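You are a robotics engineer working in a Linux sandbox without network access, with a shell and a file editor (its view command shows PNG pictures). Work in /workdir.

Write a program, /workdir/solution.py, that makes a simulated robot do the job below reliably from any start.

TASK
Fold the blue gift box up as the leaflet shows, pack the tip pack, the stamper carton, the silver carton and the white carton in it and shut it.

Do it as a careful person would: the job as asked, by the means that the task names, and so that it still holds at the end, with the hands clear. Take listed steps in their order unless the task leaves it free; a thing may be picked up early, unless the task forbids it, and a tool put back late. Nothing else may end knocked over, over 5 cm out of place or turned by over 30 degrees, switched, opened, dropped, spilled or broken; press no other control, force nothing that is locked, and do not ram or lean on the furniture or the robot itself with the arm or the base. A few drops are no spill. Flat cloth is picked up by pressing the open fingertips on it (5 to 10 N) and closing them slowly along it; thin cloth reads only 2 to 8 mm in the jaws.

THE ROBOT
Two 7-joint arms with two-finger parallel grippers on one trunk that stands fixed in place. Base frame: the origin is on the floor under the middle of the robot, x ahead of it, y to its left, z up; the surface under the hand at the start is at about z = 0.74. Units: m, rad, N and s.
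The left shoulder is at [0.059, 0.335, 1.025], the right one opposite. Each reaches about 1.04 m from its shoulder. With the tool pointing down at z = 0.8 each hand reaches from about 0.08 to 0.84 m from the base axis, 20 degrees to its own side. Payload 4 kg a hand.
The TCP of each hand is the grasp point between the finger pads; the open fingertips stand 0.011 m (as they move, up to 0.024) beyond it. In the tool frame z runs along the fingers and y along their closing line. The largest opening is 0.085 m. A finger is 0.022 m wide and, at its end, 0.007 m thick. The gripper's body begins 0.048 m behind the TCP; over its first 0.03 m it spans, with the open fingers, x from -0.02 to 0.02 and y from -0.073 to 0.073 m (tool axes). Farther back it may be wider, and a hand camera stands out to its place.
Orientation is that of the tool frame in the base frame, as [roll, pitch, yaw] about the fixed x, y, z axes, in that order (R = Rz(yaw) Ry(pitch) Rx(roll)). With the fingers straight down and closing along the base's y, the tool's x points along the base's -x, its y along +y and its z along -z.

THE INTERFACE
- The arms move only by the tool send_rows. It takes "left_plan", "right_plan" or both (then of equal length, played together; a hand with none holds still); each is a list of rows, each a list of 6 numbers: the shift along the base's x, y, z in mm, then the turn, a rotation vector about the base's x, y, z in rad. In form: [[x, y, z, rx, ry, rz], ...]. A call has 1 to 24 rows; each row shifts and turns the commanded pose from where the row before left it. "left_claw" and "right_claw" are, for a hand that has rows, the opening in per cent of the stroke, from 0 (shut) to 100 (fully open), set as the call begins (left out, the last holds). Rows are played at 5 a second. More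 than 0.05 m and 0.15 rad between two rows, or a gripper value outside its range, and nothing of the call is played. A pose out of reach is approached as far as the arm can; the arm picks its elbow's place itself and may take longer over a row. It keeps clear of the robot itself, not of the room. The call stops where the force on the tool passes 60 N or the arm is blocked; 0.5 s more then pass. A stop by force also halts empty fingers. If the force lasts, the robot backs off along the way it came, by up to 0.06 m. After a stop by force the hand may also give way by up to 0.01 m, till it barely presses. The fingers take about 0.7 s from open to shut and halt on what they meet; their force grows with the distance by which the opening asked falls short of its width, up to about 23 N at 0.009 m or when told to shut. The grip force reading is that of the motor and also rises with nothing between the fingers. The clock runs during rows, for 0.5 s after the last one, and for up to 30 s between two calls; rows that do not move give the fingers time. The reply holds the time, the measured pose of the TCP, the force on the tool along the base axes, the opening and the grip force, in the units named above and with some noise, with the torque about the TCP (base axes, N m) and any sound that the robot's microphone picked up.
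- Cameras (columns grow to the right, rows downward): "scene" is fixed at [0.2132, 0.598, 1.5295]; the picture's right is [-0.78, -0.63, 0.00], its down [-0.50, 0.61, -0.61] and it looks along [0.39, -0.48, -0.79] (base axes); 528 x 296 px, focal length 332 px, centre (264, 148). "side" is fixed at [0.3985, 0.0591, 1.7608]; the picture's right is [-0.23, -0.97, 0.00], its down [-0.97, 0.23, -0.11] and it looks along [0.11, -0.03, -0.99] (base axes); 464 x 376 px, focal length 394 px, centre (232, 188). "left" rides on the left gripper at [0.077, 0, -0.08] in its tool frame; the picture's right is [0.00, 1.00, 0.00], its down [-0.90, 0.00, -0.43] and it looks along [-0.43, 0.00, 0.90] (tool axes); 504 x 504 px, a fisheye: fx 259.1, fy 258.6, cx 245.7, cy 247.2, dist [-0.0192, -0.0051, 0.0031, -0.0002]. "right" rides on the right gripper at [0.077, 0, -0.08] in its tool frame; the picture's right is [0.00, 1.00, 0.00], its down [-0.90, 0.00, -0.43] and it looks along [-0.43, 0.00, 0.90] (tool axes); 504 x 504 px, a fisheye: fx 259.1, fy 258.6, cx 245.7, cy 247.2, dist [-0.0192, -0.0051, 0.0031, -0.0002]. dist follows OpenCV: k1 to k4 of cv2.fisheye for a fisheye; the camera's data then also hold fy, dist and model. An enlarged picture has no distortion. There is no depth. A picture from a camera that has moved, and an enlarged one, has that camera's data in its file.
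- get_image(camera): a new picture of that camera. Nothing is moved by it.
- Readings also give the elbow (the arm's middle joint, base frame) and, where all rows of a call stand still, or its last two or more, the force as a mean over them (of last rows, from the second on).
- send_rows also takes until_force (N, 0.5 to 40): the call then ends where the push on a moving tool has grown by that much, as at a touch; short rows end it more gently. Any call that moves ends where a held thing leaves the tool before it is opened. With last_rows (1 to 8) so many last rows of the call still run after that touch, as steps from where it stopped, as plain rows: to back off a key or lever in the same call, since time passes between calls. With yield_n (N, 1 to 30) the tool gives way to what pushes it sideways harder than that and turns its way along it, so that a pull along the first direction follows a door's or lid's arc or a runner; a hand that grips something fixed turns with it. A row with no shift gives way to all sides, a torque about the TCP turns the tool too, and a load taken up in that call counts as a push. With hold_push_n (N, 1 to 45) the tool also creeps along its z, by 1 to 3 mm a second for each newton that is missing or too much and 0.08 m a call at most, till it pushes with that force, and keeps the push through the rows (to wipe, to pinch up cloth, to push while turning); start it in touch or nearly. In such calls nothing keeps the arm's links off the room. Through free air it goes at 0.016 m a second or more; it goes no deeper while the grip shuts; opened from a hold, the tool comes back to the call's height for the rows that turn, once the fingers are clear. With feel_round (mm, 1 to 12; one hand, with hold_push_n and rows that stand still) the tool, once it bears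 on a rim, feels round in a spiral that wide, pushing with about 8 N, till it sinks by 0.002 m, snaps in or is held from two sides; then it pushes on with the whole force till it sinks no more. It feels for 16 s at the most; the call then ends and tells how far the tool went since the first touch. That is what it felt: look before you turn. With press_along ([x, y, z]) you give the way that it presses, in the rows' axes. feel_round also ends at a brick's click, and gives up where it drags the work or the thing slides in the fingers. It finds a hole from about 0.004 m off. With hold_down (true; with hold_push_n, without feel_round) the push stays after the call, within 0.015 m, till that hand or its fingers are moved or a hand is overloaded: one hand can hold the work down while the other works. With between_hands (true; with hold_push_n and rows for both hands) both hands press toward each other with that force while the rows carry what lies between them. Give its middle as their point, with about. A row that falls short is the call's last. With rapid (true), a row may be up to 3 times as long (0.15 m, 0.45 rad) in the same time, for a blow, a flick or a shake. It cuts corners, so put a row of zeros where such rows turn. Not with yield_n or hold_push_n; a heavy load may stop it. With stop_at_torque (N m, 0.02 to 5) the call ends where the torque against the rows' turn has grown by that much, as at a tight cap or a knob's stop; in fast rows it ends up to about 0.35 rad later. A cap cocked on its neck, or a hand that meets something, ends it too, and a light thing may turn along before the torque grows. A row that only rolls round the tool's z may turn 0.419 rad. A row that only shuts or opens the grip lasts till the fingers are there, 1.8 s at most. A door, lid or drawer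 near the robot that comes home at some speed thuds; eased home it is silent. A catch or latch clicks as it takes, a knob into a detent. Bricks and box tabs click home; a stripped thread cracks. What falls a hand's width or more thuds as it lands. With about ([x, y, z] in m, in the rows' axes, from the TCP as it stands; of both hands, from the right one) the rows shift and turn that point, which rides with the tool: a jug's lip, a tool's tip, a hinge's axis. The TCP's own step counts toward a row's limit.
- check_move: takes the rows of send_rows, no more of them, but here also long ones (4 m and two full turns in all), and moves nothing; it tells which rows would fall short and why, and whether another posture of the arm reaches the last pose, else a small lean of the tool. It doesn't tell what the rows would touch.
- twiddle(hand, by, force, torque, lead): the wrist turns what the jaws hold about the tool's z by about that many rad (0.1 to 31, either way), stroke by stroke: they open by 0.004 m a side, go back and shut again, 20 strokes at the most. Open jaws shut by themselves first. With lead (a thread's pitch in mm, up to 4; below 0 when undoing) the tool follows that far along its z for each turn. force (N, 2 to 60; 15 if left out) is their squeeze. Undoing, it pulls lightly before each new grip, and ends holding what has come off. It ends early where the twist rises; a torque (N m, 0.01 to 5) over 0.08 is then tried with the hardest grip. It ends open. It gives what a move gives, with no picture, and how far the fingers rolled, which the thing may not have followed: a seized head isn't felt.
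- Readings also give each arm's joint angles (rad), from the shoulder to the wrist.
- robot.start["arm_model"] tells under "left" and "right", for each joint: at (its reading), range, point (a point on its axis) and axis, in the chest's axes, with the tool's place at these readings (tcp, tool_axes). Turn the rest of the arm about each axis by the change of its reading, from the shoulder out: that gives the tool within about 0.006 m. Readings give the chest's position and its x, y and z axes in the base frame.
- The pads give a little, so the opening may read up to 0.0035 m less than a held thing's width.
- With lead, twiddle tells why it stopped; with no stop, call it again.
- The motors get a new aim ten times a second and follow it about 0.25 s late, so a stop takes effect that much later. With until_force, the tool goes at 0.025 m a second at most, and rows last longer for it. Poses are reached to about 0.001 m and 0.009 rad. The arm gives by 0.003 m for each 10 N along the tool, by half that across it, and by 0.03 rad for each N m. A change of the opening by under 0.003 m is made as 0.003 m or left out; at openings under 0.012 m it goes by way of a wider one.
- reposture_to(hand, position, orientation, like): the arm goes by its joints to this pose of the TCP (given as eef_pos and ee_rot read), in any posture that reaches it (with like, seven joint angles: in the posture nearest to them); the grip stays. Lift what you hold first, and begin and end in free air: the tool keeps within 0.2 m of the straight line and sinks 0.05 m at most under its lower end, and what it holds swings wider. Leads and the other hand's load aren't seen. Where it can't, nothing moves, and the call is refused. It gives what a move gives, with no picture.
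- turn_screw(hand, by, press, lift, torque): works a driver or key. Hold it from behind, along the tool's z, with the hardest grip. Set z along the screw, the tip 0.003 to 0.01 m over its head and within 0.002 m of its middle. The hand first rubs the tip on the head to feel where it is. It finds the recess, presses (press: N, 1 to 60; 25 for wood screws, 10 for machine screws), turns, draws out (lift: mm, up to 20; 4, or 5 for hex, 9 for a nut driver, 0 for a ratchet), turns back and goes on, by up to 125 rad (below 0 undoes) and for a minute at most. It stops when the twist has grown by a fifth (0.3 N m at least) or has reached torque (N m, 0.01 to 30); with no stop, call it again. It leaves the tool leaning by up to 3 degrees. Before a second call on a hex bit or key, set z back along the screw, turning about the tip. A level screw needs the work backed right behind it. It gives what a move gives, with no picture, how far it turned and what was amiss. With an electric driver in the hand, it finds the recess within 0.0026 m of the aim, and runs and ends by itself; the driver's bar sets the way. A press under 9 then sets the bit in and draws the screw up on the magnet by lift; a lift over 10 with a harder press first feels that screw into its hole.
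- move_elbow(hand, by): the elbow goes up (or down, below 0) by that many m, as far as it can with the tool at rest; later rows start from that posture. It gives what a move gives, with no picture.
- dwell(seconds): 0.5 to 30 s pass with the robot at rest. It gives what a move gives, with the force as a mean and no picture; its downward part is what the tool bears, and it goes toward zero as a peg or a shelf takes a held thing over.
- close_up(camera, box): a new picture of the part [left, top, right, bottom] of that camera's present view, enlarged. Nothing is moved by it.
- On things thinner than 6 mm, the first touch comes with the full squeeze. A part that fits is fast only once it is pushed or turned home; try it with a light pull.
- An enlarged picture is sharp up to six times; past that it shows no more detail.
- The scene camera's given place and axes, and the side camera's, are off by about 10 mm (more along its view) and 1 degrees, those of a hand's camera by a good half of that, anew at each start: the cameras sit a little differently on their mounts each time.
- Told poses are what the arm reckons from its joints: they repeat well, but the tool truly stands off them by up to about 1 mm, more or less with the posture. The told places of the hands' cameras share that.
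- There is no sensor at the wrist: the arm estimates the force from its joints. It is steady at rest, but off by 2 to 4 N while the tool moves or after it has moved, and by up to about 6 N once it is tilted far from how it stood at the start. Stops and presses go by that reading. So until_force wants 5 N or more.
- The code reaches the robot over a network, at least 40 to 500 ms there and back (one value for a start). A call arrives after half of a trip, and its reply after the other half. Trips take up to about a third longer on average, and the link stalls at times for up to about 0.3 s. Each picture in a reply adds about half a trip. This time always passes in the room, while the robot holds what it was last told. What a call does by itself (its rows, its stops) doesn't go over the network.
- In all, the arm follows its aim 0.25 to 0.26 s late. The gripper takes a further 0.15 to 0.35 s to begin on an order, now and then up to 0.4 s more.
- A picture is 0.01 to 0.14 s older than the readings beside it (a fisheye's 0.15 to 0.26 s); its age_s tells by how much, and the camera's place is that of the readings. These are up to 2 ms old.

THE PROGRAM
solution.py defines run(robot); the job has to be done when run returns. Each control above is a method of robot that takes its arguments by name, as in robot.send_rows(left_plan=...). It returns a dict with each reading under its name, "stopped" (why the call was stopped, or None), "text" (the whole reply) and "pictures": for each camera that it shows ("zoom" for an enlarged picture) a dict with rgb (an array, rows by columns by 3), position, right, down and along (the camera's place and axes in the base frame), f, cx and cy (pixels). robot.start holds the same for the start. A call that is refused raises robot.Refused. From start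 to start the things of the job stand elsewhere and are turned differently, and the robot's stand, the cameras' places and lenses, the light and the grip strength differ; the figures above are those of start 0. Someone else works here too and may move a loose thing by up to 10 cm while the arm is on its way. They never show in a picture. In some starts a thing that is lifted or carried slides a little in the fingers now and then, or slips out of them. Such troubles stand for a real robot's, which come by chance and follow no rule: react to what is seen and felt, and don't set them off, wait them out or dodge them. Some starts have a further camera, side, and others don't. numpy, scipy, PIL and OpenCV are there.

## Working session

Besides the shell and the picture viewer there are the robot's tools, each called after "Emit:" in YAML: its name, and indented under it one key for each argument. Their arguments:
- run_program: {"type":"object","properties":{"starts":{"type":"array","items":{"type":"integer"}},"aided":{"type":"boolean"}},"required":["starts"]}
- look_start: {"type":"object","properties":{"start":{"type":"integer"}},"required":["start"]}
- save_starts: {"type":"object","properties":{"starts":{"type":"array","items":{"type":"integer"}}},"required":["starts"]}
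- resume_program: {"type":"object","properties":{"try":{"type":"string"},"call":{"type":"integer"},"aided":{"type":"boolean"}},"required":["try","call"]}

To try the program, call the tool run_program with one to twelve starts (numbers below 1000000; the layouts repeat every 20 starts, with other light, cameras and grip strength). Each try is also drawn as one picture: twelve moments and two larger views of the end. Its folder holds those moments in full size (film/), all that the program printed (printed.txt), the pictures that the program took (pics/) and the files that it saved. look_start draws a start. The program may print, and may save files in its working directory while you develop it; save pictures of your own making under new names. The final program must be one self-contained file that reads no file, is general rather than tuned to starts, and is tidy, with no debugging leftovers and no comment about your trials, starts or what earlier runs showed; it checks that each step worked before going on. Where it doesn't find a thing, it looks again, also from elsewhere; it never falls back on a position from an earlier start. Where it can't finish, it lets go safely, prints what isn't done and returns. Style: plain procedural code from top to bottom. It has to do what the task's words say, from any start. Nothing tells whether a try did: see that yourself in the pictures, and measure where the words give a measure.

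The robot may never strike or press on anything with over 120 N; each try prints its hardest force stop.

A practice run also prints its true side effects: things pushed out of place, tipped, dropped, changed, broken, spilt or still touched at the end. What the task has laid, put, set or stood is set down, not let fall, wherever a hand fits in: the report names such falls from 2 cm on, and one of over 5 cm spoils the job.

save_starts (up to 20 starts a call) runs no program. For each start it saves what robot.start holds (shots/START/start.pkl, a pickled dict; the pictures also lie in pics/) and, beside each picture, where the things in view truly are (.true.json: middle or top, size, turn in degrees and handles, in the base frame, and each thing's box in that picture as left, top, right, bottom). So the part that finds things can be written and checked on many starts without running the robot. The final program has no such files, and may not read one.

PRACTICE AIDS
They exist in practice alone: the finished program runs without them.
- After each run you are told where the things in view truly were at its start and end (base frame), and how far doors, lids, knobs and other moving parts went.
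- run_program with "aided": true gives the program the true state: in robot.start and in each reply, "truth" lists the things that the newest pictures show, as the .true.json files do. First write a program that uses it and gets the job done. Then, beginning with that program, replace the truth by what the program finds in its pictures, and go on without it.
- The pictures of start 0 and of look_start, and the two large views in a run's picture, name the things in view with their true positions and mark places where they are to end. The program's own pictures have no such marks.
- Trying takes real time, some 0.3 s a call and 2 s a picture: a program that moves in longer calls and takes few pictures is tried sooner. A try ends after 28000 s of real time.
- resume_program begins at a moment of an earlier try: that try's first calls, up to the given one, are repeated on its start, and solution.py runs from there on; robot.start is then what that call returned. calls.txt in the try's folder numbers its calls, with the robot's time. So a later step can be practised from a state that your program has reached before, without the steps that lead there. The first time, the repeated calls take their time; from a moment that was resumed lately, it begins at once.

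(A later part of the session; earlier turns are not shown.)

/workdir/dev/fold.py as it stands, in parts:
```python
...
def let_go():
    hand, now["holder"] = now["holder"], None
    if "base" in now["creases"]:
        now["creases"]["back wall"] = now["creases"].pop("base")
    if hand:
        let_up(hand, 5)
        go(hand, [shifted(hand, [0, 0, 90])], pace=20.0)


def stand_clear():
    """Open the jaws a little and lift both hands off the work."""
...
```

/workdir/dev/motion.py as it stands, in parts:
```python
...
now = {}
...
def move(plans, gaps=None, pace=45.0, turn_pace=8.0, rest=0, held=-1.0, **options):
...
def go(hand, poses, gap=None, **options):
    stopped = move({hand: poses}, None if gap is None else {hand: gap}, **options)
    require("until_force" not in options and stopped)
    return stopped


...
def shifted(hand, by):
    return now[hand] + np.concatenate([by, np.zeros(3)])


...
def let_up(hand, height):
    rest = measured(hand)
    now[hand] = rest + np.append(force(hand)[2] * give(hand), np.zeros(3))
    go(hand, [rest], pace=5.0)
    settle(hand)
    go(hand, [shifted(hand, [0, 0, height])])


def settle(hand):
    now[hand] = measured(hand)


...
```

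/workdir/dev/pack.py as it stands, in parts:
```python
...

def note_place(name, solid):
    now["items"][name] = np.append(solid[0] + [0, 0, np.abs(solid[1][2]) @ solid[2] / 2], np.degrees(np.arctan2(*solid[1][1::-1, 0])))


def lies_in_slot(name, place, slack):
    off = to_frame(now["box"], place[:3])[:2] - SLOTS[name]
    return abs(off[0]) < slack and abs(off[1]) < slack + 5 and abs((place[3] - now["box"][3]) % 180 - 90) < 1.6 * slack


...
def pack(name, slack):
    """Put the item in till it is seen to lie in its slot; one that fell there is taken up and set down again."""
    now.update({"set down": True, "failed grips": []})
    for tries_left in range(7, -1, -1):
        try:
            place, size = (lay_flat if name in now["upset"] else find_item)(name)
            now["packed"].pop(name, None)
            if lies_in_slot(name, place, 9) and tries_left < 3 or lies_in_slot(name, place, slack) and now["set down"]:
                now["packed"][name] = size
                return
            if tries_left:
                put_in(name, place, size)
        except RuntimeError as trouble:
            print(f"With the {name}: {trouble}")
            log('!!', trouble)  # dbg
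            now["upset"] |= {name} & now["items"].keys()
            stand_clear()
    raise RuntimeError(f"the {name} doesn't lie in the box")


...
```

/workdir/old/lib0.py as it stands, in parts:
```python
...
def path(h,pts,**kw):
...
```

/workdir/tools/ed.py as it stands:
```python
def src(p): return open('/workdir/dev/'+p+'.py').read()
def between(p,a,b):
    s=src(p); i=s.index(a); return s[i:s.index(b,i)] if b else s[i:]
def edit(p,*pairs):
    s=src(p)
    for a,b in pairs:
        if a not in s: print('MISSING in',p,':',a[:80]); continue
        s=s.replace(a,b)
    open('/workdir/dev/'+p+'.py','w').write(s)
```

```bash
cd /workdir && cat dev/vision.py dev/dbg.py dev/x5.py; cat last.sh sum.sh tr.sh
```

```text
TABLE = 740.0
BOARD = TABLE + 8
CARD = 2.8
WORK = np.array([485.0, 170.0, TABLE, -10.0])


def both_halves(half):
    return half + [(-u, v) for u, v in reversed(half)]


def dense(corners, step=5.0):
    corners = np.array(corners, float)
    return np.vstack([np.linspace(a, b, int(np.linalg.norm(b - a) / step) + 1, endpoint=False)
                      for a, b in zip(corners, np.roll(corners, -1, axis=0))])


def die_cut():
    """The flat blank, u to the box's right and v toward its lid: parent, crease, way out from it and outline."""
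    panels = {
        "base": (None, (0, 66.6), (0, -1), both_halves([(81.5, -66.6), (81.5, 66.6)])),
        "front wall": ("base", (0, -66.6), (0, -1), both_halves([(81.0, -66.6), (81.0, -114.7)])),
        "wall top": ("front wall", (0, -114.7), (0, -1), both_halves([(78.7, -114.7), (78.7, -121.3)])),
        "inner wall": ("wall top", (44, -121.3), (0, -1), both_halves(
            [(78.7, -121.3), (75.6, -166.5), (62, -166.5), (60, -169.3), (28, -169.3), (26, -166.5)])),
        "back wall": (None, (0, 66.6), (0, 1), both_halves([(81.3, 66.6), (81.3, 114.5)])),
        "lid": ("back wall", (0, 114.5), (0, 1), both_halves([(77.9, 114.5), (77.9, 237.8)])),
        "flap": ("lid", (0, 237.8), (0, 1), both_halves([(72.0, 237.8), (60.6, 277.0)]))}
    for name, sign in (("left", -1), ("right", 1)):
        for part, parent, crease, out, corners in (
                (" side", "base", (81.5, 10), (1, 0), [(81.5, -63.2), (129.5, -63.2), (129.5, 63.2), (81.5, 63.2)]),
                (" back ear", name + " side", (105, 63.2), (0, 1), [(83.5, 63.2), (127.5, 63.2), (127.5, 97.4), (117.8, 117), (83.5, 117)]),
                (" front ear", name + " side", (105, -63.2), (0, -1), [(83.5, -63.2), (127.5, -63.2), (127.5, -102.7), (117.5, -121.7), (83.5, -121.7)]),
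                (" wing", "lid", (77, 192), (1, 0), [(77, 120.3), (83.2, 121.7), (91.5, 127.5), (99.5, 136.2), (108, 150), (116, 164.2), (116, 215), (77, 229)])):
            panels[name + part] = (parent, *(np.multiply(points, (sign, 1)) for points in (crease, out, corners)))
    return {name: (parent, np.array(crease, float), np.array(out, float), dense(corners))
            for name, (parent, crease, out, corners) in panels.items()}


PANELS = die_cut()
ITEMS = {"tip pack": (70, 40, 17), "stamper carton": (52, 34, 24), "silver carton": (62, 23, 22), "white carton": (62, 23, 22)}


def box_faces(box, angles, eye):
    """The outline of each panel's face that is turned toward the eye, in the base frame."""
    placed, faces = {None: (rot_z(box[3]), box[:3] + [0, 0, CARD / 2])}, []
    for name, (parent, crease, out, outline) in PANELS.items():
        turn, origin = placed[parent]
        fold = cv2.Rodrigues(np.radians(angles.get(name, 0.0)) * np.array([out[1], -out[0], 0.0]))[0]
        turn, origin = placed[name] = turn @ fold, origin + (turn - turn @ fold)[:, :2] @ crease
        face = outline @ turn[:, :2].T + origin
        faces.append(face + CARD / 2 * np.sign(turn[:, 2] @ (eye - origin)) * turn[:, 2])
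    return faces


def eye_of(picture):
    return 1000 * np.array(picture["position"])


def project(picture, points, mount=None):
    """Pixels of points in a hand's fisheye; mount corrects how the camera sits (mm, degrees)."""
    mount = now["mounts"][picture["hand"]] if mount is None else mount
    axes = cv2.Rodrigues(np.radians(mount[3:]))[0] @ np.array([picture["right"], picture["down"], picture["along"]])
    local = (points - eye_of(picture)) @ axes.T + mount[:3]
    across = np.linalg.norm(local[..., :2], axis=-1, keepdims=True) + 1e-9
    angle = np.minimum(np.arctan2(across, local[..., 2:]), 1.5)
    bent = angle * (1 + sum(k * angle ** (2 * i + 2) for i, k in enumerate(picture["dist"])))
    return local[..., :2] / across * bent * [picture["f"], picture["fy"]] + [picture["cx"] - 0.5, picture["cy"] - 0.5]


def sample(image, pixels):
    pixels = np.atleast_2d(pixels).astype(np.float32)
    return cv2.remap(image, pixels[..., 0], pixels[..., 1], cv2.INTER_LINEAR) if pixels.ndim == 3 else sample(image, pixels[None])[0]


def photo(hand):
    return with_colours(dict(now["robot"].get_image(camera=hand)["pictures"][hand], hand=hand))


def with_colours(picture):
    """Adds how much bluer than the table's wood each pixel is, how green and how well lit."""
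    red, green, blue = cv2.GaussianBlur(picture["rgb"].astype(np.float32), (0, 0), 0.6).transpose(2, 0, 1)
    ratio = (blue - red) / (blue + red + 25)
    warm = ratio[(ratio < -0.04) & (red > 70)]
    wood = np.percentile(warm, 45) if warm.size > 500 else -0.17
    return dict(picture, tint=ratio - np.float32(wood), green=(2 * green - red - blue) / (2 * green + red + blue + 50),
                light=(red + green + blue) / np.median((red + green + blue)[ratio < wood + 0.02]), lit=np.minimum(red + green + blue, 75) / 75)


def shade_of(picture, name):
    """About +1 on the box's blue, or on other clutter; -1 on the bare table and 0 where that can't be told."""
    tint, green = picture["tint"], picture["green"]
    if name == "box":
        shade = np.minimum((tint - 0.19) / 0.25, (0.1 - green) / 0.05)
    else:
        shade = np.minimum(np.maximum(np.minimum(tint - 0.06, 0.36 - tint), np.abs(green) - 0.08) / 0.04, (picture["light"] - 0.5) / 0.1)
    return np.clip(shade, -1, 1) * picture["lit"]


def covered(outlines, shape):
    mask = np.zeros(shape, np.uint8)
    for outline in outlines:
        cv2.fillPoly(mask, [np.round(16 * outline).astype(np.int32)], 1, shift=4)
    return mask.astype(np.float32)


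def outward(outline):
    along = np.roll(outline, -1, axis=0) - np.roll(outline, 1, axis=0)
    normals = along[:, ::-1] * [1, -1] / (np.linalg.norm(along, axis=1, keepdims=True) + 1e-9)
    return normals * np.sign(cv2.contourArea(outline.astype(np.float32), True))


def find_edges(shade, outlines, reach):
    """For the points on the rim of the outlines: their numbers, normals and where the picture has that edge."""
    points, normals = np.vstack(outlines), np.vstack([outward(outline) for outline in outlines])
    mask = covered(outlines, shade.shape)
    rim = np.flatnonzero(sample(mask, points + 2.5 * normals) + sample(mask, points + 4 * normals) < 0.2)
    offsets = np.arange(-reach - 4, reach + 4.1, 0.5)
    profile = sample(shade, points[rim, None] + offsets[:, None] * normals[rim, None])
    windows = np.lib.stride_tricks.sliding_window_view(profile, 17, axis=1)
    inside, outside = windows[..., 3:8].mean(-1), windows[..., 9:14].mean(-1)
    step = inside - outside
    best = np.clip(step.argmax(1), 1, step.shape[1] - 2)
    before, peak, after = (step[np.arange(len(rim)), best + i] for i in (-1, 0, 1))
    found = (peak > 0.6) & (peak >= np.maximum(before, after)) & (windows[np.arange(len(rim)), best, 9:].min(-1) < -0.25)
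    offset = offsets[best + 8] + 0.25 * (after - before) / (2 * peak - before - after + 1e-6)
    rim = rim[found]
    return rim, normals[rim], points[rim] + offset[found, None] * normals[rim]


def fit(shades, outlines_for, start, slack, reaches):
    """Move the numbers from start, by about slack, till outlines_for(numbers, i) lies on the edges of each shade."""
    change = np.zeros(len(start))
    for reach in reaches:
        edges = [find_edges(shade, outlines_for(start + slack * change, i), reach) for i, shade in enumerate(shades)]

        def misses(change):
            return np.concatenate([((np.vstack(outlines_for(start + slack * change, i))[rim] - seen) * normals).sum(1)
                                   for i, (rim, normals, seen) in enumerate(edges)])
        miss = misses(change)
        slope = np.array([(misses(change + step) - miss) / 0.01 for step in 0.01 * np.eye(len(start))]).T
        step, spread_px = np.zeros(len(start)), max(0.5, reach / 5)
        for _ in range(8):
            weight = 0.3 / (spread_px ** 2 + (miss + slope @ step) ** 2)
            step = -np.linalg.solve(slope.T * weight @ slope + np.eye(len(start)), slope.T @ (weight * miss) + change)
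        change += step
    close = np.abs(miss + slope @ step) < 1.0
    return start + slack * change, [int(part.sum()) for part in np.split(close, np.cumsum([len(edge[0]) for edge in edges])[:-1])]


def plan_grid(height, step, area):
    """Points on a level plane; rows run along y and columns along x."""
    return np.stack(np.meshgrid(np.arange(area[0], area[2], step), np.arange(area[1], area[3], step), [height]), -1)[:, :, 0]


def from_above(pictures, shades, height, step):
    """The mean of the shades, laid on a level plane."""
    grid = plan_grid(height, step, (120, -520, 900, 560))
    total, weight = 0.0, 0.3
    for picture, shade in zip(pictures, shades):
        pixels = project(picture, grid)
        sees = (np.linalg.norm(pixels - [picture["cx"], picture["cy"]], axis=-1) < 240) & (pixels[..., 1] < picture["cy"] + 45)
        total, weight = total + sees * sample(shade, pixels), weight + sees
    return (total / weight).astype(np.float32), grid


def best_match(plan, grid, outlines, yaws, rim):
    """Where the outlines, turned by one of the yaws, cover most of the plan and their rim least."""
    step = grid[0, 1, 0] - grid[0, 0, 0]
    half = int((np.abs(np.vstack(outlines)).max() * 1.25 + rim) / step) + 2
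    best = (-np.inf, None)
    for yaw in yaws:
        shape = covered([outline @ rot_z(yaw)[:2, :2].T / step + half for outline in outlines], (2 * half + 1,) * 2)
        around = cv2.dilate(shape, np.ones((2 * int(rim / step) + 1,) * 2)) - shape
        score = cv2.filter2D(plan, -1, shape / shape.sum() - around / around.sum(), borderType=cv2.BORDER_CONSTANT)
        at = np.unravel_index(score.argmax(), score.shape)
        best = max(best, (score[at], [*grid[at], yaw]), key=lambda match: match[0])
    return best[0], np.array(best[1])


def find_blank(pictures):
    """The flat blank's place and how each hand's camera really sits, from pictures taken at different turns."""
    shades = [shade_of(picture, "box") for picture in pictures]
    plan, grid = from_above(pictures, shades, TABLE, 5.0)
    score, box = best_match(plan, grid, [panel[3] for panel in PANELS.values()], range(-180, 180, 4), 25)

    def unpack(numbers):
        return np.insert(numbers[:3], 2, TABLE), dict(zip(HANDS, numbers[3:].reshape(2, 6)))

    def outlines(numbers, i):
        box, mounts = unpack(numbers)
        return [project(pictures[i], face, mounts[pictures[i]["hand"]]) for face in box_faces(box, {}, eye_of(pictures[i]))]
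    numbers, counts = fit(shades, outlines, np.append(box[[0, 1, 3]], np.zeros(12)), np.array([20, 20, 5] + 2 * [5, 5, 5, 0.7, 0.7, 0.7]), (14, 10, 6, 3, 2))
    return score, counts, *unpack(numbers)


def find_box(pictures):
    """Bring the box's place and the angles of its loose creases up to date; false if the pictures don't show it."""
    shades, bent = [shade_of(picture, "box") for picture in pictures], [name for name, angle in now["creases"].items() if angle != 90]

    def outlines(numbers, i):
        faces = box_faces(np.insert(numbers[:3], 2, TABLE), {**now["creases"], **dict(zip(bent, numbers[3:]))}, eye_of(pictures[i]))
        return [project(pictures[i], face) for face in faces]

    def fit_from(box):
        start = np.append(box[[0, 1, 3]], [now["creases"][name] for name in bent])
        return fit(shades, outlines, start, np.array([15, 15, 4] + [4.0] * len(bent)), (12, 7, 4, 2))
    footprint = [face[:, :2] for face in box_faces(np.zeros(4), now["creases"], np.array([0, 0, 1e3]))]
    _, rough = best_match(*from_above(pictures, shades, TABLE, 5.0), footprint, now["box"][3] + np.arange(-60, 61, 5), 25)
    starts = [now["box"]] + [rough] * int(np.abs(rough - now["box"]).max() > 12)
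    numbers, counts = max(map(fit_from, starts), key=lambda found: sum(found[1]))
    now["counts"] = counts  # dbg
    if sum(counts) < 50:
        return False
    box = np.insert(numbers[:3], 2, TABLE)
    for name in now["packed"]:
        place = now["items"][name]
        now["items"][name] = np.append(to_base(box, to_frame(now["box"], place[:3])), place[3] + box[3] - now["box"][3])
    now["box"] = box
    now["creases"].update(zip(bent, numbers[3:]))
    return True


def read_crease(pictures, name, angles):
    """Set a crease to that angle at which the box covers most blue and the panel's rim most of the brown cut edge."""
    shades = [shade_of(picture, "box") for picture in pictures]
    cuts = [cv2.GaussianBlur(cv2.morphologyEx(picture["tint"], cv2.MORPH_BLACKHAT, np.ones((7, 7))), (0, 0), 1.0) for picture in pictures]

    def score(angle):
        total = 0.0
        for picture, shade, cut in zip(pictures, shades, cuts):
            outlines = [project(picture, face) for face in box_faces(now["box"], {**now["creases"], name: angle}, eye_of(picture))]
            total += (shade * covered(outlines, shade.shape)).sum() + 100 * sample(cut, outlines[list(PANELS).index(name)]).sum()
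        return total
    now["creases"][name] = float(max(angles, key=score))


def plan_slide(pictures):
    """Places by which the blank turns to the working yaw while it keeps off the things around it."""
    plan, grid = from_above(pictures, [shade_of(picture, "clutter") for picture in pictures], TABLE + 4, 5.0)
    outlines = [panel[3] for panel in PANELS.values()]
    things = cv2.morphologyEx((plan > 0.3).astype(np.uint8), cv2.MORPH_OPEN, np.ones((3, 3)))
    nearness = np.exp(-cv2.distanceTransform(1 - things, cv2.DIST_L2, 5) / 2.5)
    astray = ((grid[..., :2] - WORK[:2]) ** 2 @ [1 / 30 ** 2, 1 / 60 ** 2]).astype(np.float32)
    yaws = np.concatenate([[now["box"][3]] * 4, np.linspace(now["box"][3], WORK[3], 24), [WORK[3]] * 8])
    costs = [1e6 * np.linalg.norm(grid - now["box"][:3], axis=-1).astype(np.float32)]
    costs[0] -= costs[0].min()
    for yaw in yaws:
        shape = covered([outline @ rot_z(yaw)[:2, :2].T / 5 + 60 for outline in outlines], (121, 121))
        costs.append(cv2.erode(costs[-1], np.ones((5, 5))) + cv2.filter2D(nearness, -1, shape, borderType=cv2.BORDER_CONSTANT) + 0.3 * astray)
    cells = [np.unravel_index((costs[-1] + 8 * astray).argmin(), plan.shape)]
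    for cost in costs[-2::-1]:
        row, column = np.subtract(cells[-1], 2)
        cells.append(np.add((row, column), np.unravel_index(cost[row:row + 5, column:column + 5].argmin(), (5, 5))))
    places = np.array([[*grid[tuple(cell)][:2], TABLE, yaw] for cell, yaw in zip(cells[-2::-1], yaws)])
    now["things"] = things  # dbg
    return np.vstack([(places[:-2] + places[1:-1] + places[2:]) / 3, places[-1]])


import json, pickle, base64
np.set_printoptions(precision=1, suppress=True, linewidth=200)
AB = {'left side': 'LS', 'right side': 'RS', 'left front ear': 'lfe', 'right front ear': 'rfe', 'left back ear': 'lbe', 'right back ear': 'rbe',
      'front wall': 'FW', 'wall top': 'WT', 'inner wall': 'IW', 'back wall': 'BW', 'lid': 'LID', 'flap': 'FLAP', 'left wing': 'lw', 'right wing': 'rw'}
DBG = {'calls': 0, 'truth': {}, 'last': {}, 'looks': []}
RESUME = None
STOP = None


def log(*a):
    with open('log.txt', 'a') as f:
        print(*a, file=f)


def note_truth(r):
    for t in r.get('truth', []):
        DBG['truth'][t['name'].replace('blue gift box ', '').replace('lid wing', 'wing').replace('lid flap', 'flap')] = t


class Spy:
    def __init__(self, robot):
        self.robot = robot; self.start = robot.start; self.Refused = robot.Refused
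    def __getattr__(self, name):
        def call(**k):
            DBG['calls'] += 1
            r = getattr(self.robot, name)(**k)
            note_truth(r)
            if 'right_elbow' in r:
                DBG['elbow'] = min(DBG.get('elbow', 0), r['right_elbow'][1])
            if name not in ('get_image', 'close_up', 'check_move'):
                for l in r['text'].split('\n'):
                    if not l.startswith(('left_', 'right_', 'time_s', 'chest', 'left joints', 'right joints')) and l.strip() and 'by as much as was asked' not in l and 'held thing left' not in l and 'stops so far' not in l and 'can: row 1' not in l and 'touch' not in l:
                        log('   >>', l[:160])
            return r
        return call


def dbg_init():
    note_truth(now['robot'].start)
    now['robot'] = Spy(now['robot'])
    if RESUME:
        now['reply'] = now['robot'].dwell(seconds=0.5)
        state = pickle.loads(base64.b64decode(RESUME[min(RESUME, key=lambda t: abs(t + 1 - now['reply']['time_s']))]))
        DBG['calls'] = state.pop('calls') + 1
        now.update(state)
        if isinstance(now.get('packed'), set): now['packed'] = {n: ITEMS[n] for n in now['packed']}


def stage(name):
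    state = {k: v for k, v in now.items() if k not in ('robot', 'reply', 'survey', 'things')}
    state['calls'] = DBG['calls']; state['stage'] = name
    with open('stages.txt', 'a') as f:
        f.write(f"{name}|{DBG['calls']}|{base64.b64encode(pickle.dumps(state)).decode()}\n")
    log(f"== {name} (call {DBG['calls']}, {now['reply']['time_s']:.0f}s) elbow before {DBG.pop('elbow', 0)}")
    if name == STOP:
        raise KeyError('stop for practice')


def true_angles():
    return {n: DBG['truth'][n]['now'] for n in AB if n in DBG['truth']}


def true_box():
    b = DBG['truth'].get('blue gift box')
    return None if b is None else np.array([b['centre'][0] * 1000, b['centre'][1] * 1000, 740.0, b['yaw']])


def box_error():
    b = true_box()
    return '' if b is None else f"box{to_frame(now['box'], b[:3])[:2]} {b[3] - now['box'][3]:.1f} t{DBG['truth']['blue gift box']['tilt']}"


def st(tag, *hands):
    box = now['box']; s = ''
    for h in hands:
        s += f" {h[0]}:{to_frame(box, tip_of(h))} F{(force(h) @ rot_z(box[3])).round()} g{gap_of(h):.1f}"
    a = true_angles()
    ch = ' '.join(f"{AB[n]}={v:.0f}" for n, v in a.items() if abs(v - DBG['last'].get(n, 0)) >= 2)
    DBG['last'].update({n: v for n, v in a.items() if abs(v - DBG['last'].get(n, 0)) >= 2})
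    log(f"{now['reply']['time_s']:.0f}s {tag}{s} | {ch} {box_error()}")


def seen(fresh=()):
    a = true_angles()
    DBG['last'].update(a)
    log(f"{now['reply']['time_s']:.0f}s   look {now['box'][[0, 1, 3]]} {now['counts']} {box_error()} " + ' '.join(
        f"{AB[n]}={now['creases'].get(n, 0):.0f}/{a.get(n, np.nan):.0f}" for n in AB if n in now['creases'] and (abs(now['creases'][n] - a.get(n, 0)) > 4 or n in fresh)))
    DBG['looks'].append(dict(call=DBG['calls'], box=now['box'].tolist(), creases=dict(now['creases']), truth=dict(DBG['truth']),
                             mounts={h: m.tolist() for h, m in now['mounts'].items()}, holder=now['holder']))
    json.dump(DBG['looks'], open('looks.json', 'w'))


PHASES = ['survey', 'fold_up', 'pack_up', 'shut']


def todo(name):
    if PHASES.index(name) < PHASES.index(now.get('phase', 'survey')):
        return False
    now['phase'] = name
    if name != 'survey':
        stage(name)
    return True


def item_error(name, place):
    t = DBG['truth'].get(name)
    if t is None:
        return ''
    return f"err{place[:2] - 1000 * np.array(t['centre'][:2])} z{place[2] - 1000 * t['foot_top_z'][1]:.0f} {(place[3] - t['yaw'] + 90) % 180 - 90:.0f} t{t['tilt']} uv{to_frame(now['box'], 1000 * np.array(t['centre']))}"


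def keep_case(name, pictures, score, solid):
    t = DBG['truth'].get(name)
    log(f"   solid {name} {score:.2f} uv{to_frame(now['box'], solid[0])} inclines{np.degrees(np.arcsin(np.clip(solid[1][2], -1, 1)))}",
        t and f"err{solid[0] - 1000 * np.array(t['centre'])} tilt {np.degrees(np.arccos(solid[1][2, 2])):.0f}/{t['tilt']}")
    keep = ('rgb', 'position', 'right', 'down', 'along', 'f', 'fy', 'cx', 'cy', 'dist', 'hand')
    DBG['cases'] = DBG.get('cases', -1) + 1
    pickle.dump(dict(name=name, truth=DBG['truth'], now={k: now[k] for k in ('box', 'creases', 'items', 'packed', 'mounts')},
                     ring=[{k: p[k] for k in keep} for p in pictures]), open(f"case{DBG['cases']}.pkl", 'wb'))


def keep_flat(name, pictures, guess):
    keep = ('rgb', 'position', 'right', 'down', 'along', 'f', 'fy', 'cx', 'cy', 'dist', 'hand')
    DBG['flats'] = DBG.get('flats', -1) + 1
    pickle.dump(dict(name=name, guess=guess, truth=DBG['truth'], now={k: now[k] for k in ('box', 'creases', 'items', 'packed', 'mounts')},
                     pics=[{k: p[k] for k in keep} for p in pictures]), open(f"flat{DBG['flats']:02d}.pkl", 'wb'))


plain_carry = carry
DROPS = {}


def carry(name, poses, **options):
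    """Practice only: lets the item go somewhere on its way."""
    rng = DBG.setdefault('rng', np.random.default_rng(int(now['reply']['time_s'] * 10) + SEED))
    todo = DROPS.setdefault(name, list(rng.choice(['wall', 'wall', 'wall', 'transit', 'transit', 'lower'], rng.integers(1, 3))))
    kind = 'wall' if options.get('rest') == 1 else 'transit' if options.get('rest') == 2 else 'lower' if 'until_force' in options else None
    if todo and todo[0] == kind:
        todo.pop(0)
        start, end = now['right'].copy(), np.array(poses[0])
        share = rng.uniform(0.05, 0.9); moving = rng.random() < 0.4
        width = gap_of('right')
        at = start + (end - start) * share
        go('right', [at], pace=20.0)
        go('right', [end if moving else at], width + 10, pace=options['pace'], rest=4)
        log(f'   DROP {name} {kind} {share:.2f} moving={moving}')
        now['items'][name][:2] = now['right'][:2]
        raise RuntimeError('it has slipped from the fingers')
    return plain_carry(name, poses, **options)


SEED = 3
#!/bin/bash
# last.sh [pattern] [lines] [width]: logs of the newest batch
cd /workdir/runs; n=$(ls | tail -1 | cut -d_ -f1); date
for d in ${n}_*; do echo "#### $d"; grep -E "${1:-.}" $d/log.txt | tail -n ${2:-200} | cut -c1-${3:-220}; done
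#!/bin/bash
# sum.sh [batch]: short summary of a batch
cd /workdir/runs; n=${1:-$(ls | tail -1 | cut -d_ -f1)}; date
for d in ${n}_*; do echo "## $d: $(grep -E '^==' $d/log.txt | sed -E 's/== //; s/ \(call ([0-9]+),.*/ \1/' | awk '{c=$NF; $NF=""; if(NR>1) printf "%s ", c-p; p=c}')"; grep -E '>>|!!|Not done|missed|left the' $d/log.txt | grep -v 'heard: click, click' | cut -c1-170 | uniq -c; grep -A3 Traceback $d/printed.txt; tail -2 $d/log.txt | cut -c1-170; done
#!/bin/bash
# tr.sh RUN STAGE N : short trace of a run from a stage on
sed -n "/== $2/,\$p" /workdir/runs/$1/log.txt | grep -vE '   look|>>' | sed -E 's/ \|  box.*//; s/ +/ /g' | cut -c1-${4:-150} | head -${3:-20}
```

```bash
cd /workdir && grep -H -B3 -A8 "nudged" runs/06[5-8]_*/log.txt | grep -E "nudged|solid" | sed -E 's/runs\///; s/\/log.txt//' | cut -c1-200 | head -70
```

```text
067_start44-   solid white carton 0.89 uv[ 60.7 -24.4  14.2] inclines[ 0.2 -0.6 89.3] err[ 1.5 -0.9  0.2] tilt 1/0
067_start44:1237s nudged r:[56.6 -0.9 25.2] F[ 1. -1.  3.] g18.0 |  box[-0.8 -0.8] 0.0 t0
067_start44-   solid white carton 0.88 uv[54.7 -1.4 16.4] inclines[-0.1 14.2 75.8] err[-0.4 -0.9  2.4] tilt 14/0
067_start44-   solid white carton 0.89 uv[55.8 -0.4 16.1] inclines[ 0.1 11.8 78.2] err[-0.3 -0.3  2.1] tilt 12/0
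068_start47-   solid silver carton 0.96 uv[-62.1 -12.1  14.5] inclines[-0.   2.8 87.2] err[ 0.4 -2.   0.5] tilt 3/0
068_start47:1033s nudged r:[-57.3  -0.9  24.4] F[ 0. -2.  2.] g18.5 |  box[4.9 8.7] -1.1 t0
068_start47-   solid silver carton 0.97 uv[-61.9 -12.1  14.5] inclines[-0.   2.9 87.1] err[-0.2 -1.3  0.5] tilt 3/0
068_start47:1084s nudged r:[-56.5  -1.7  24.3] F[-0. -2.  4.] g17.7 |  box[ 5.2 10.4] 0.1 t0
068_start47-   solid silver carton 0.98 uv[-61.9 -12.8  14.4] inclines[-0.   2.5 87.5] err[-0.1 -1.3  0.4] tilt 3/0
068_start47:1135s nudged r:[-58.3   0.4  24.1] F[-1. -4.  5.] g17.9 |  box[1.8 5.7] -0.4 t0
068_start47-   solid silver carton 0.96 uv[-60.1  -7.7  14.6] inclines[-0.1  3.2 86.8] err[ 0.4 -1.2  0.6] tilt 3/0
068_start53-   solid white carton 0.90 uv[ 61.4 -16.4  14.6] inclines[ 0.4  0.4 89.4] err[-0.9 -1.2  0.6] tilt 1/0
068_start53:1513s nudged r:[55.  -1.1 24.2] F[ 1. -1.  3.] g18.5 |  box[-0.3  1. ] 0.3 t0
068_start53-   solid white carton 0.91 uv[55.2 -2.4 17.1] inclines[ -0.3 -77.9  12.1] err[-2.7 -1.3  3.1] tilt 78/0
068_start53-   solid white carton 0.94 uv[  -0.4 -152.8   13.1] inclines[-0.7  2.8 87.2] err[-1.6 -0.8  2.1] tilt 3/0
068_start55-   solid silver carton 0.96 uv[-64.2 -14.2  16. ] inclines[ 0.6 10.1 79.8] err[-1.1 -2.8  2. ] tilt 10/0
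068_start55:1118s nudged r:[-56.   -0.1  24.6] F[-1. -2.  4.] g17.9 |  box[ 4.7 10.8] -0.1 t0
068_start55-   solid silver carton 0.96 uv[-62.7 -10.7  16. ] inclines[ 0.6  9.9 80.1] err[-1.4 -2.6  2. ] tilt 10/0
068_start55:1164s nudged r:[-57.3  -0.   24.6] F[-1. -2.  4.] g18.9 |  box[3.2 9.2] 0.4 t0
068_start55-   solid silver carton 0.96 uv[-62.2  -9.9  16.1] inclines[ 0.5 10.9 79.1] err[-1.2 -2.2  2.1] tilt 11/0
068_start55:1211s nudged r:[-57.3  -1.2  24.4] F[-0. -2.  5.] g18.4 |  box[2.2 6.2] -0.6 t0
068_start55-   solid silver carton 0.96 uv[-60.6  -7.9  17.3] inclines[ 1.4 15.9 74. ] err[-1.6 -2.2  3.3] tilt 16/0
068_start55-   solid silver carton 0.98 uv[   0.3 -155.3   12.7] inclines[ 0.4  1.6 88.4] err[-0.5 -2.8  1.7] tilt 2/0
068_start58-   solid silver carton 0.98 uv[-61.9 -20.8  14.4] inclines[ 0.1  3.1 86.9] err[0.1 0.5 0.4] tilt 3/0
068_start58:1123s nudged r:[-56.4  -0.7  25. ] F[-1. -4.  1.] g18.4 |  box[ 6.4 16. ] -2.7 t0
068_start58-   solid silver carton 0.98 uv[-61.6 -20.6  14.3] inclines[-0.   2.1 87.9] err[ 0.9 -0.   0.3] tilt 2/0
068_start58:1168s nudged r:[-55.6  -0.3  25.1] F[-1. -2.  2.] g18.0 |  box[ 5.1 15.9] -1.7 t0
068_start58-   solid silver carton 0.98 uv[-61.7 -19.8  14.3] inclines[-0.   2.4 87.6] err[0.6 0.3 0.3] tilt 2/0
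068_start58:1214s nudged r:[-55.1  -0.7  25.1] F[-1. -5.  2.] g18.0 |  box[ 6.4 14. ] -2.5 t0
068_start58-   solid silver carton 0.98 uv[-61.3 -19.4  14. ] inclines[-0.   0.1 89.9] err[ 0.8 -0.4 -0. ] tilt 0/0
068_start58:1260s nudged r:[-56.8  -1.7  25.2] F[-0. -2.  4.] g17.6 |  box[ 5.2 16.1] -1.0 t0
068_start58-   solid silver carton 0.98 uv[-61.6 -19.5  14. ] inclines[-0.   0.1 89.9] err[ 0.8  0.3 -0. ] tilt 0/0
068_start58:1308s nudged r:[-56.1  -0.4  25.2] F[-0. -2.  3.] g18.0 |  box[ 3.5 12.9] -1.2 t0
068_start58-   solid silver carton 0.98 uv[-60.7 -15.7  14. ] inclines[-0.1  0.2 89.8] err[ 0.7 -0.6 -0. ] tilt 0/0
```

```bash
cd /workdir && cat > /tmp/e1.py <<'EOF'
import sys; sys.path.insert(0,'tools')
from ed import *
edit('pack',
("abs(off[1]) < slack + 5 and", "abs(off[1]) < 2.3 * slack and"),
("""    note_place(name, solid)
    top = now["items"][name]
""", """    now["nudges"] += 1
    note_place(name, solid)
    top = now["items"][name]
"""),
("""now.update({"set down": True, "failed grips": []})""", """now.update({"set down": True, "failed grips": [], "nudges": 0})"""),
("""            if lies_in_slot(name, place, 9) and tries_left < 3 or lies_in_slot(name, place, slack) and now["set down"]:
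""", """            no_better = now["nudges"] > 1 or tries_left < 3
            if lies_in_slot(name, place, 9) and no_better or lies_in_slot(name, place, slack) and now["set down"]:
"""))
edit('motion',
("""    go(hand, [rest], pace=5.0)
    settle(hand)
    go(hand, [shifted(hand, [0, 0, height])])
""", """    move({hand: [rest]}, pace=5.0)
    settle(hand)
    move({hand: [shifted(hand, [0, 0, height])]})
"""))
edit('fold',
("""        go(hand, [shifted(hand, [0, 0, 90])], pace=20.0)


def stand_clear""", """        move({hand: [shifted(hand, [0, 0, 90])]}, pace=20.0)


def stand_clear"""))
EOF
python3 /tmp/e1.py && ./mk.py; cat tools/scores.py
```

```text
1444 lines
import re,glob,sys,collections
import numpy as np
d=collections.defaultdict(list)
for f in sorted(glob.glob('/workdir/runs/0[5-9]*/log.txt')+glob.glob('/workdir/runs/1*/log.txt')):
    if int(f.split('/')[3][:3])<int(sys.argv[1]): continue
    for l in open(f):
        m=re.match(r'   fit (\w+) \w+ ([\d. ]+) \[.*err\[\s*(\S+)\s+(\S+)\s*\] z(\S+) (\S+) t(\d+) uv\[\s*(\S+)\s+(\S+)\s+(\S+)\s*\]',l)
        if m:
            sc=max(map(float,m[2].split())); e=np.hypot(float(m[3]),float(m[4])); inb=abs(float(m[8]))<80 and abs(float(m[9]))<62
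            d[m[1],'box' if inb else 'out','true' if e<12 and int(m[7])%180<5 else 'side' if e<12 else 'false'].append((sc,e,abs(float(m[6]))))
for k in sorted(d):
    a=np.array(d[k]); print(k,len(a),'score',np.percentile(a[:,0],[0,10,50,100]).round(2),'err',np.percentile(a[:,1],[50,90,100]).round(1),'yaw',np.percentile(a[:,2],[50,90,100]))
```

Emit:
run_program:
  starts: [60,61,62,63,64,65,66,67,68,69]
  aided: true

```text
start 60: the program ran to its end; ended at 788 s after 436 calls; force stops 0; side effects: none; picture: runs/069_start60/film.png
truly, at the start (base frame, m): blue gift box middle [0.487, 0.173, 0.741], turned -14.0 degrees; tip pack middle [0.653, -0.096, 0.756], turned 130.0 degrees; blue gift box inside top [0.487, 0.174, 0.743], turned -14.0 degrees; stamper carton middle [0.599, -0.146, 0.76], turned 133.0 degrees; silver carton middle [0.55, -0.193, 0.759], turned 131.0 degrees; white carton middle [0.503, -0.237, 0.759], turned 132.0 degrees; cream parts board middle [0.576, -0.168, 0.744], turned 133.0 degrees; blue gift box back wall middle [0.509, 0.261, 0.741], turned to -0.0 degrees (shut 90.0, open 0.0); blue gift box left back ear middle [0.407, 0.286, 0.741], turned to 0.0 degrees (shut 90.0, open 0.0); blue gift box left side middle [0.385, 0.198, 0.741], turned to -0.0 degrees (shut 90.0, open 0.0); blue gift box lid middle [0.53, 0.344, 0.741], turned to -0.0 degrees (shut 90.0, open 0.0); blue gift box right back ear middle [0.611, 0.234, 0.741], turned to 0.0 degrees (shut 90.0, open 0.0); blue gift box right side middle [0.59, 0.147, 0.741], turned to -0.0 degrees (shut 90.0, open 0.0); blue gift box left lid wing middle [0.438, 0.369, 0.741], turned to 0.0 degrees (shut 90.0, open 0.0); blue gift box front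 wall middle [0.465, 0.084, 0.741], turned to -0.0 degrees (shut 90.0, open 0.0); blue gift box right lid wing middle [0.622, 0.323, 0.741], turned to 0.0 degrees (shut 90.0, open 0.0)
truly, at the end (base frame, m): blue gift box middle [0.499, 0.163, 0.741], turned -10.0 degrees; tip pack middle [0.48, 0.171, 0.751], turned 80.0 degrees; blue gift box inside top [0.499, 0.165, 0.743], turned -10.0 degrees; stamper carton middle [0.52, 0.162, 0.755], turned 81.0 degrees; silver carton middle [0.444, 0.173, 0.754], turned 80.0 degrees; white carton middle [0.554, 0.154, 0.754], turned 81.0 degrees; blue gift box wall top middle [0.488, 0.101, 0.789], turned to 91.6 degrees (shut 90.0, open 0.0); blue gift box lid middle [0.5, 0.17, 0.79], turned to 92.5 degrees (shut 90.0, open 0.0); blue gift box lid flap middle [0.49, 0.109, 0.77], turned to 87.0 degrees (shut 90.0, open 0.0); blue gift box front wall middle [0.488, 0.097, 0.766], turned to 89.4 degrees (shut 90.0, open 0.0); blue gift box inner wall middle [0.489, 0.104, 0.766], turned to 87.6 degrees (shut 90.0, open 0.0); blue gift box left front ear middle [0.437, 0.109, 0.766], turned to 89.6 degrees (shut 90.0, open 0.0); blue gift box right front ear middle [0.54, 0.092, 0.766], turned to 89.6 degrees (shut 90.0, open 0.0); blue gift box left lid wing middle [0.424, 0.18, 0.772], turned to 89.5 degrees (shut 90.0, open 0.0); blue gift box left side middle [0.418, 0.177, 0.766], turned to 89.4 degrees (shut 90.0, open 0.0); blue gift box right side middle [0.58, 0.15, 0.766], turned to 89.4 degrees (shut 90.0, open 0.0)
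truly, parts that move: blue gift box back wall turns from 90 (shut) to 0 (open) degrees: -0 at the start, -0.8 to 90.5 on the way, 87.3 at the end; blue gift box left back ear turns from 90 (shut) to 0 (open) degrees: 0 at the start, -17.2 to 146.3 on the way, 89.4 at the end; blue gift box left side turns from 90 (shut) to 0 (open) degrees: -0 at the start, -0 to 142.4 on the way, 89.4 at the end; blue gift box lid turns from 90 (shut) to 0 (open) degrees: -0 at the start, -1.1 to 92.5 on the way, 92.5 at the end; blue gift box right back ear turns from 90 (shut) to 0 (open) degrees: 0 at the start, -15.1 to 145 on the way, 89.4 at the end; blue gift box right side turns from 90 (shut) to 0 (open) degrees: -0 at the start, -0 to 141.8 on the way, 89.4 at the end; blue gift box left lid wing turns from 90 (shut) to 0 (open) degrees: 0 at the start, 0 to 155.1 on the way, 89.5 at the end; blue gift box front wall turns from 90 (shut) to 0 (open) degrees: -0 at the start, -0.2 to 90.6 on the way, 89.4 at the end
The box is folded, packed and shut.

start 61: the program ran to its end; ended at 869 s after 447 calls; force stops 0; side effects: none; picture: runs/069_start61/film.png
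truly, at the start (base frame, m): blue gift box middle [0.504, 0.174, 0.741], turned -7.0 degrees; tip pack middle [0.504, -0.108, 0.756], turned 167.0 degrees; blue gift box inside top [0.504, 0.176, 0.743], turned -7.0 degrees; stamper carton middle [0.491, -0.18, 0.76], turned 170.0 degrees; silver carton middle [0.48, -0.247, 0.759], turned 168.0 degrees; white carton middle [0.469, -0.31, 0.759], turned 169.0 degrees; blue gift box front wall middle [0.493, 0.084, 0.741], turned to -0.0 degrees (shut 90.0, open 0.0); blue gift box right side middle [0.609, 0.162, 0.741], turned to -0.0 degrees (shut 90.0, open 0.0); blue gift box wall top middle [0.49, 0.057, 0.741], turned to -0.0 degrees (shut 90.0, open 0.0); blue gift box right front ear middle [0.598, 0.07, 0.741], turned to -0.0 degrees (shut 90.0, open 0.0); cream parts board middle [0.486, -0.211, 0.744], turned 170.0 degrees; blue gift box back wall middle [0.514, 0.264, 0.741], turned to -0.0 degrees (shut 90.0, open 0.0); blue gift box inner wall middle [0.487, 0.03, 0.741], turned to 0.0 degrees (shut 90.0, open 0.0); blue gift box left side middle [0.399, 0.186, 0.741], turned to -0.0 degrees (shut 90.0, open 0.0); blue gift box right back ear middle [0.619, 0.252, 0.741], turned to 0.0 degrees (shut 90.0, open 0.0); blue gift box left front ear middle [0.388, 0.094, 0.741], turned to -0.0 degrees (shut 90.0, open 0.0)
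truly, at the end (base frame, m): blue gift box middle [0.503, 0.169, 0.741], turned -10.0 degrees; tip pack middle [0.485, 0.177, 0.751], turned -100.0 degrees; blue gift box inside top [0.503, 0.171, 0.743], turned -10.0 degrees; stamper carton middle [0.527, 0.167, 0.755], turned -101.0 degrees; silver carton middle [0.45, 0.179, 0.754], turned -101.0 degrees; white carton middle [0.554, 0.159, 0.754], turned -101.0 degrees; blue gift box wall top middle [0.491, 0.107, 0.79], turned to 89.5 degrees (shut 90.0, open 0.0); blue gift box lid flap middle [0.493, 0.115, 0.773], turned to 88.1 degrees (shut 90.0, open 0.0); blue gift box lid middle [0.504, 0.177, 0.791], turned to 91.3 degrees (shut 90.0, open 0.0); blue gift box front wall middle [0.491, 0.104, 0.766], turned to 89.4 degrees (shut 90.0, open 0.0); blue gift box inner wall middle [0.492, 0.111, 0.766], turned to 89.7 degrees (shut 90.0, open 0.0); blue gift box left front ear middle [0.44, 0.116, 0.766], turned to 89.6 degrees (shut 90.0, open 0.0); blue gift box right front ear middle [0.543, 0.098, 0.766], turned to 89.6 degrees (shut 90.0, open 0.0); blue gift box left lid wing middle [0.427, 0.187, 0.773], turned to 89.6 degrees (shut 90.0, open 0.0); blue gift box left side middle [0.422, 0.184, 0.766], turned to 89.2 degrees (shut 90.0, open 0.0); blue gift box right side middle [0.583, 0.155, 0.766], turned to 89.2 degrees (shut 90.0, open 0.0)
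truly, parts that move: blue gift box front wall turns from 90 (shut) to 0 (open) degrees: -0 at the start, -0.2 to 90.6 on the way, 89.4 at the end; blue gift box right side turns from 90 (shut) to 0 (open) degrees: -0 at the start, -0 to 142.5 on the way, 89.2 at the end; blue gift box wall top turns from 90 (shut) to 0 (open) degrees: -0 at the start, -1.3 to 93.8 on the way, 89.5 at the end; blue gift box right front ear turns from 90 (shut) to 0 (open) degrees: -0 at the start, -17 to 142.2 on the way, 89.6 at the end; blue gift box back wall turns from 90 (shut) to 0 (open) degrees: -0 at the start, -0.8 to 90.5 on the way, 87.2 at the end; blue gift box inner wall turns from 90 (shut) to 0 (open) degrees: 0 at the start, 0 to 127.4 on the way, 89.7 at the end; blue gift box left side turns from 90 (shut) to 0 (open) degrees: -0 at the start, -0 to 143.4 on the way, 89.2 at the end; blue gift box right back ear turns from 90 (shut) to 0 (open) degrees: 0 at the start, -16.9 to 142.5 on the way, 89.4 at the end
The box is folded, packed and shut.

start 62: the program ran to its end; ended at 812 s after 437 calls; force stops 0; side effects: none; picture: runs/069_start62/film.png
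truly, at the start (base frame, m): blue gift box middle [0.393, 0.083, 0.741], turned -71.0 degrees; tip pack middle [0.651, -0.121, 0.756], turned 85.0 degrees; blue gift box inside top [0.394, 0.083, 0.743], turned -71.0 degrees; stamper carton middle [0.578, -0.118, 0.76], turned 88.0 degrees; silver carton middle [0.51, -0.115, 0.759], turned 86.0 degrees; white carton middle [0.447, -0.112, 0.759], turned 87.0 degrees; blue gift box lid middle [0.56, 0.14, 0.741], turned to -0.0 degrees (shut 90.0, open 0.0); blue gift box left lid wing middle [0.532, 0.23, 0.741], turned to 0.0 degrees (shut 90.0, open 0.0); blue gift box back wall middle [0.479, 0.112, 0.741], turned to -0.0 degrees (shut 90.0, open 0.0); blue gift box left back ear middle [0.444, 0.212, 0.741], turned to 0.0 degrees (shut 90.0, open 0.0); blue gift box lid flap middle [0.636, 0.166, 0.741], turned to -0.0 degrees (shut 90.0, open 0.0); blue gift box right lid wing middle [0.593, 0.051, 0.741], turned to 0.0 degrees (shut 90.0, open 0.0); cream parts board middle [0.546, -0.116, 0.744], turned 88.0 degrees; blue gift box left side middle [0.359, 0.183, 0.741], turned to -0.0 degrees (shut 90.0, open 0.0); blue gift box right back ear middle [0.512, 0.012, 0.741], turned to 0.0 degrees (shut 90.0, open 0.0); blue gift box right side middle [0.427, -0.017, 0.741], turned to -0.0 degrees (shut 90.0, open 0.0)
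truly, at the end (base frame, m): blue gift box middle [0.501, 0.177, 0.741], turned -9.0 degrees; tip pack middle [0.483, 0.185, 0.751], turned 81.0 degrees; blue gift box inside top [0.502, 0.179, 0.743], turned -9.0 degrees; stamper carton middle [0.523, 0.176, 0.755], turned 81.0 degrees; silver carton middle [0.446, 0.186, 0.754], turned 81.0 degrees; white carton middle [0.556, 0.169, 0.754], turned 81.0 degrees; blue gift box wall top middle [0.492, 0.114, 0.789], turned to 92.4 degrees (shut 90.0, open 0.0); blue gift box lid middle [0.502, 0.184, 0.791], turned to 91.2 degrees (shut 90.0, open 0.0); blue gift box lid flap middle [0.493, 0.122, 0.773], turned to 88.1 degrees (shut 90.0, open 0.0); blue gift box front wall middle [0.491, 0.111, 0.766], turned to 89.4 degrees (shut 90.0, open 0.0); blue gift box inner wall middle [0.492, 0.118, 0.766], turned to 86.8 degrees (shut 90.0, open 0.0); blue gift box left front ear middle [0.44, 0.122, 0.766], turned to 89.6 degrees (shut 90.0, open 0.0); blue gift box right front ear middle [0.543, 0.106, 0.766], turned to 89.6 degrees (shut 90.0, open 0.0); blue gift box left lid wing middle [0.426, 0.193, 0.773], turned to 89.9 degrees (shut 90.0, open 0.0); blue gift box right lid wing middle [0.579, 0.169, 0.773], turned to 87.9 degrees (shut 90.0, open 0.0); blue gift box left side middle [0.421, 0.189, 0.766], turned to 89.5 degrees (shut 90.0, open 0.0)
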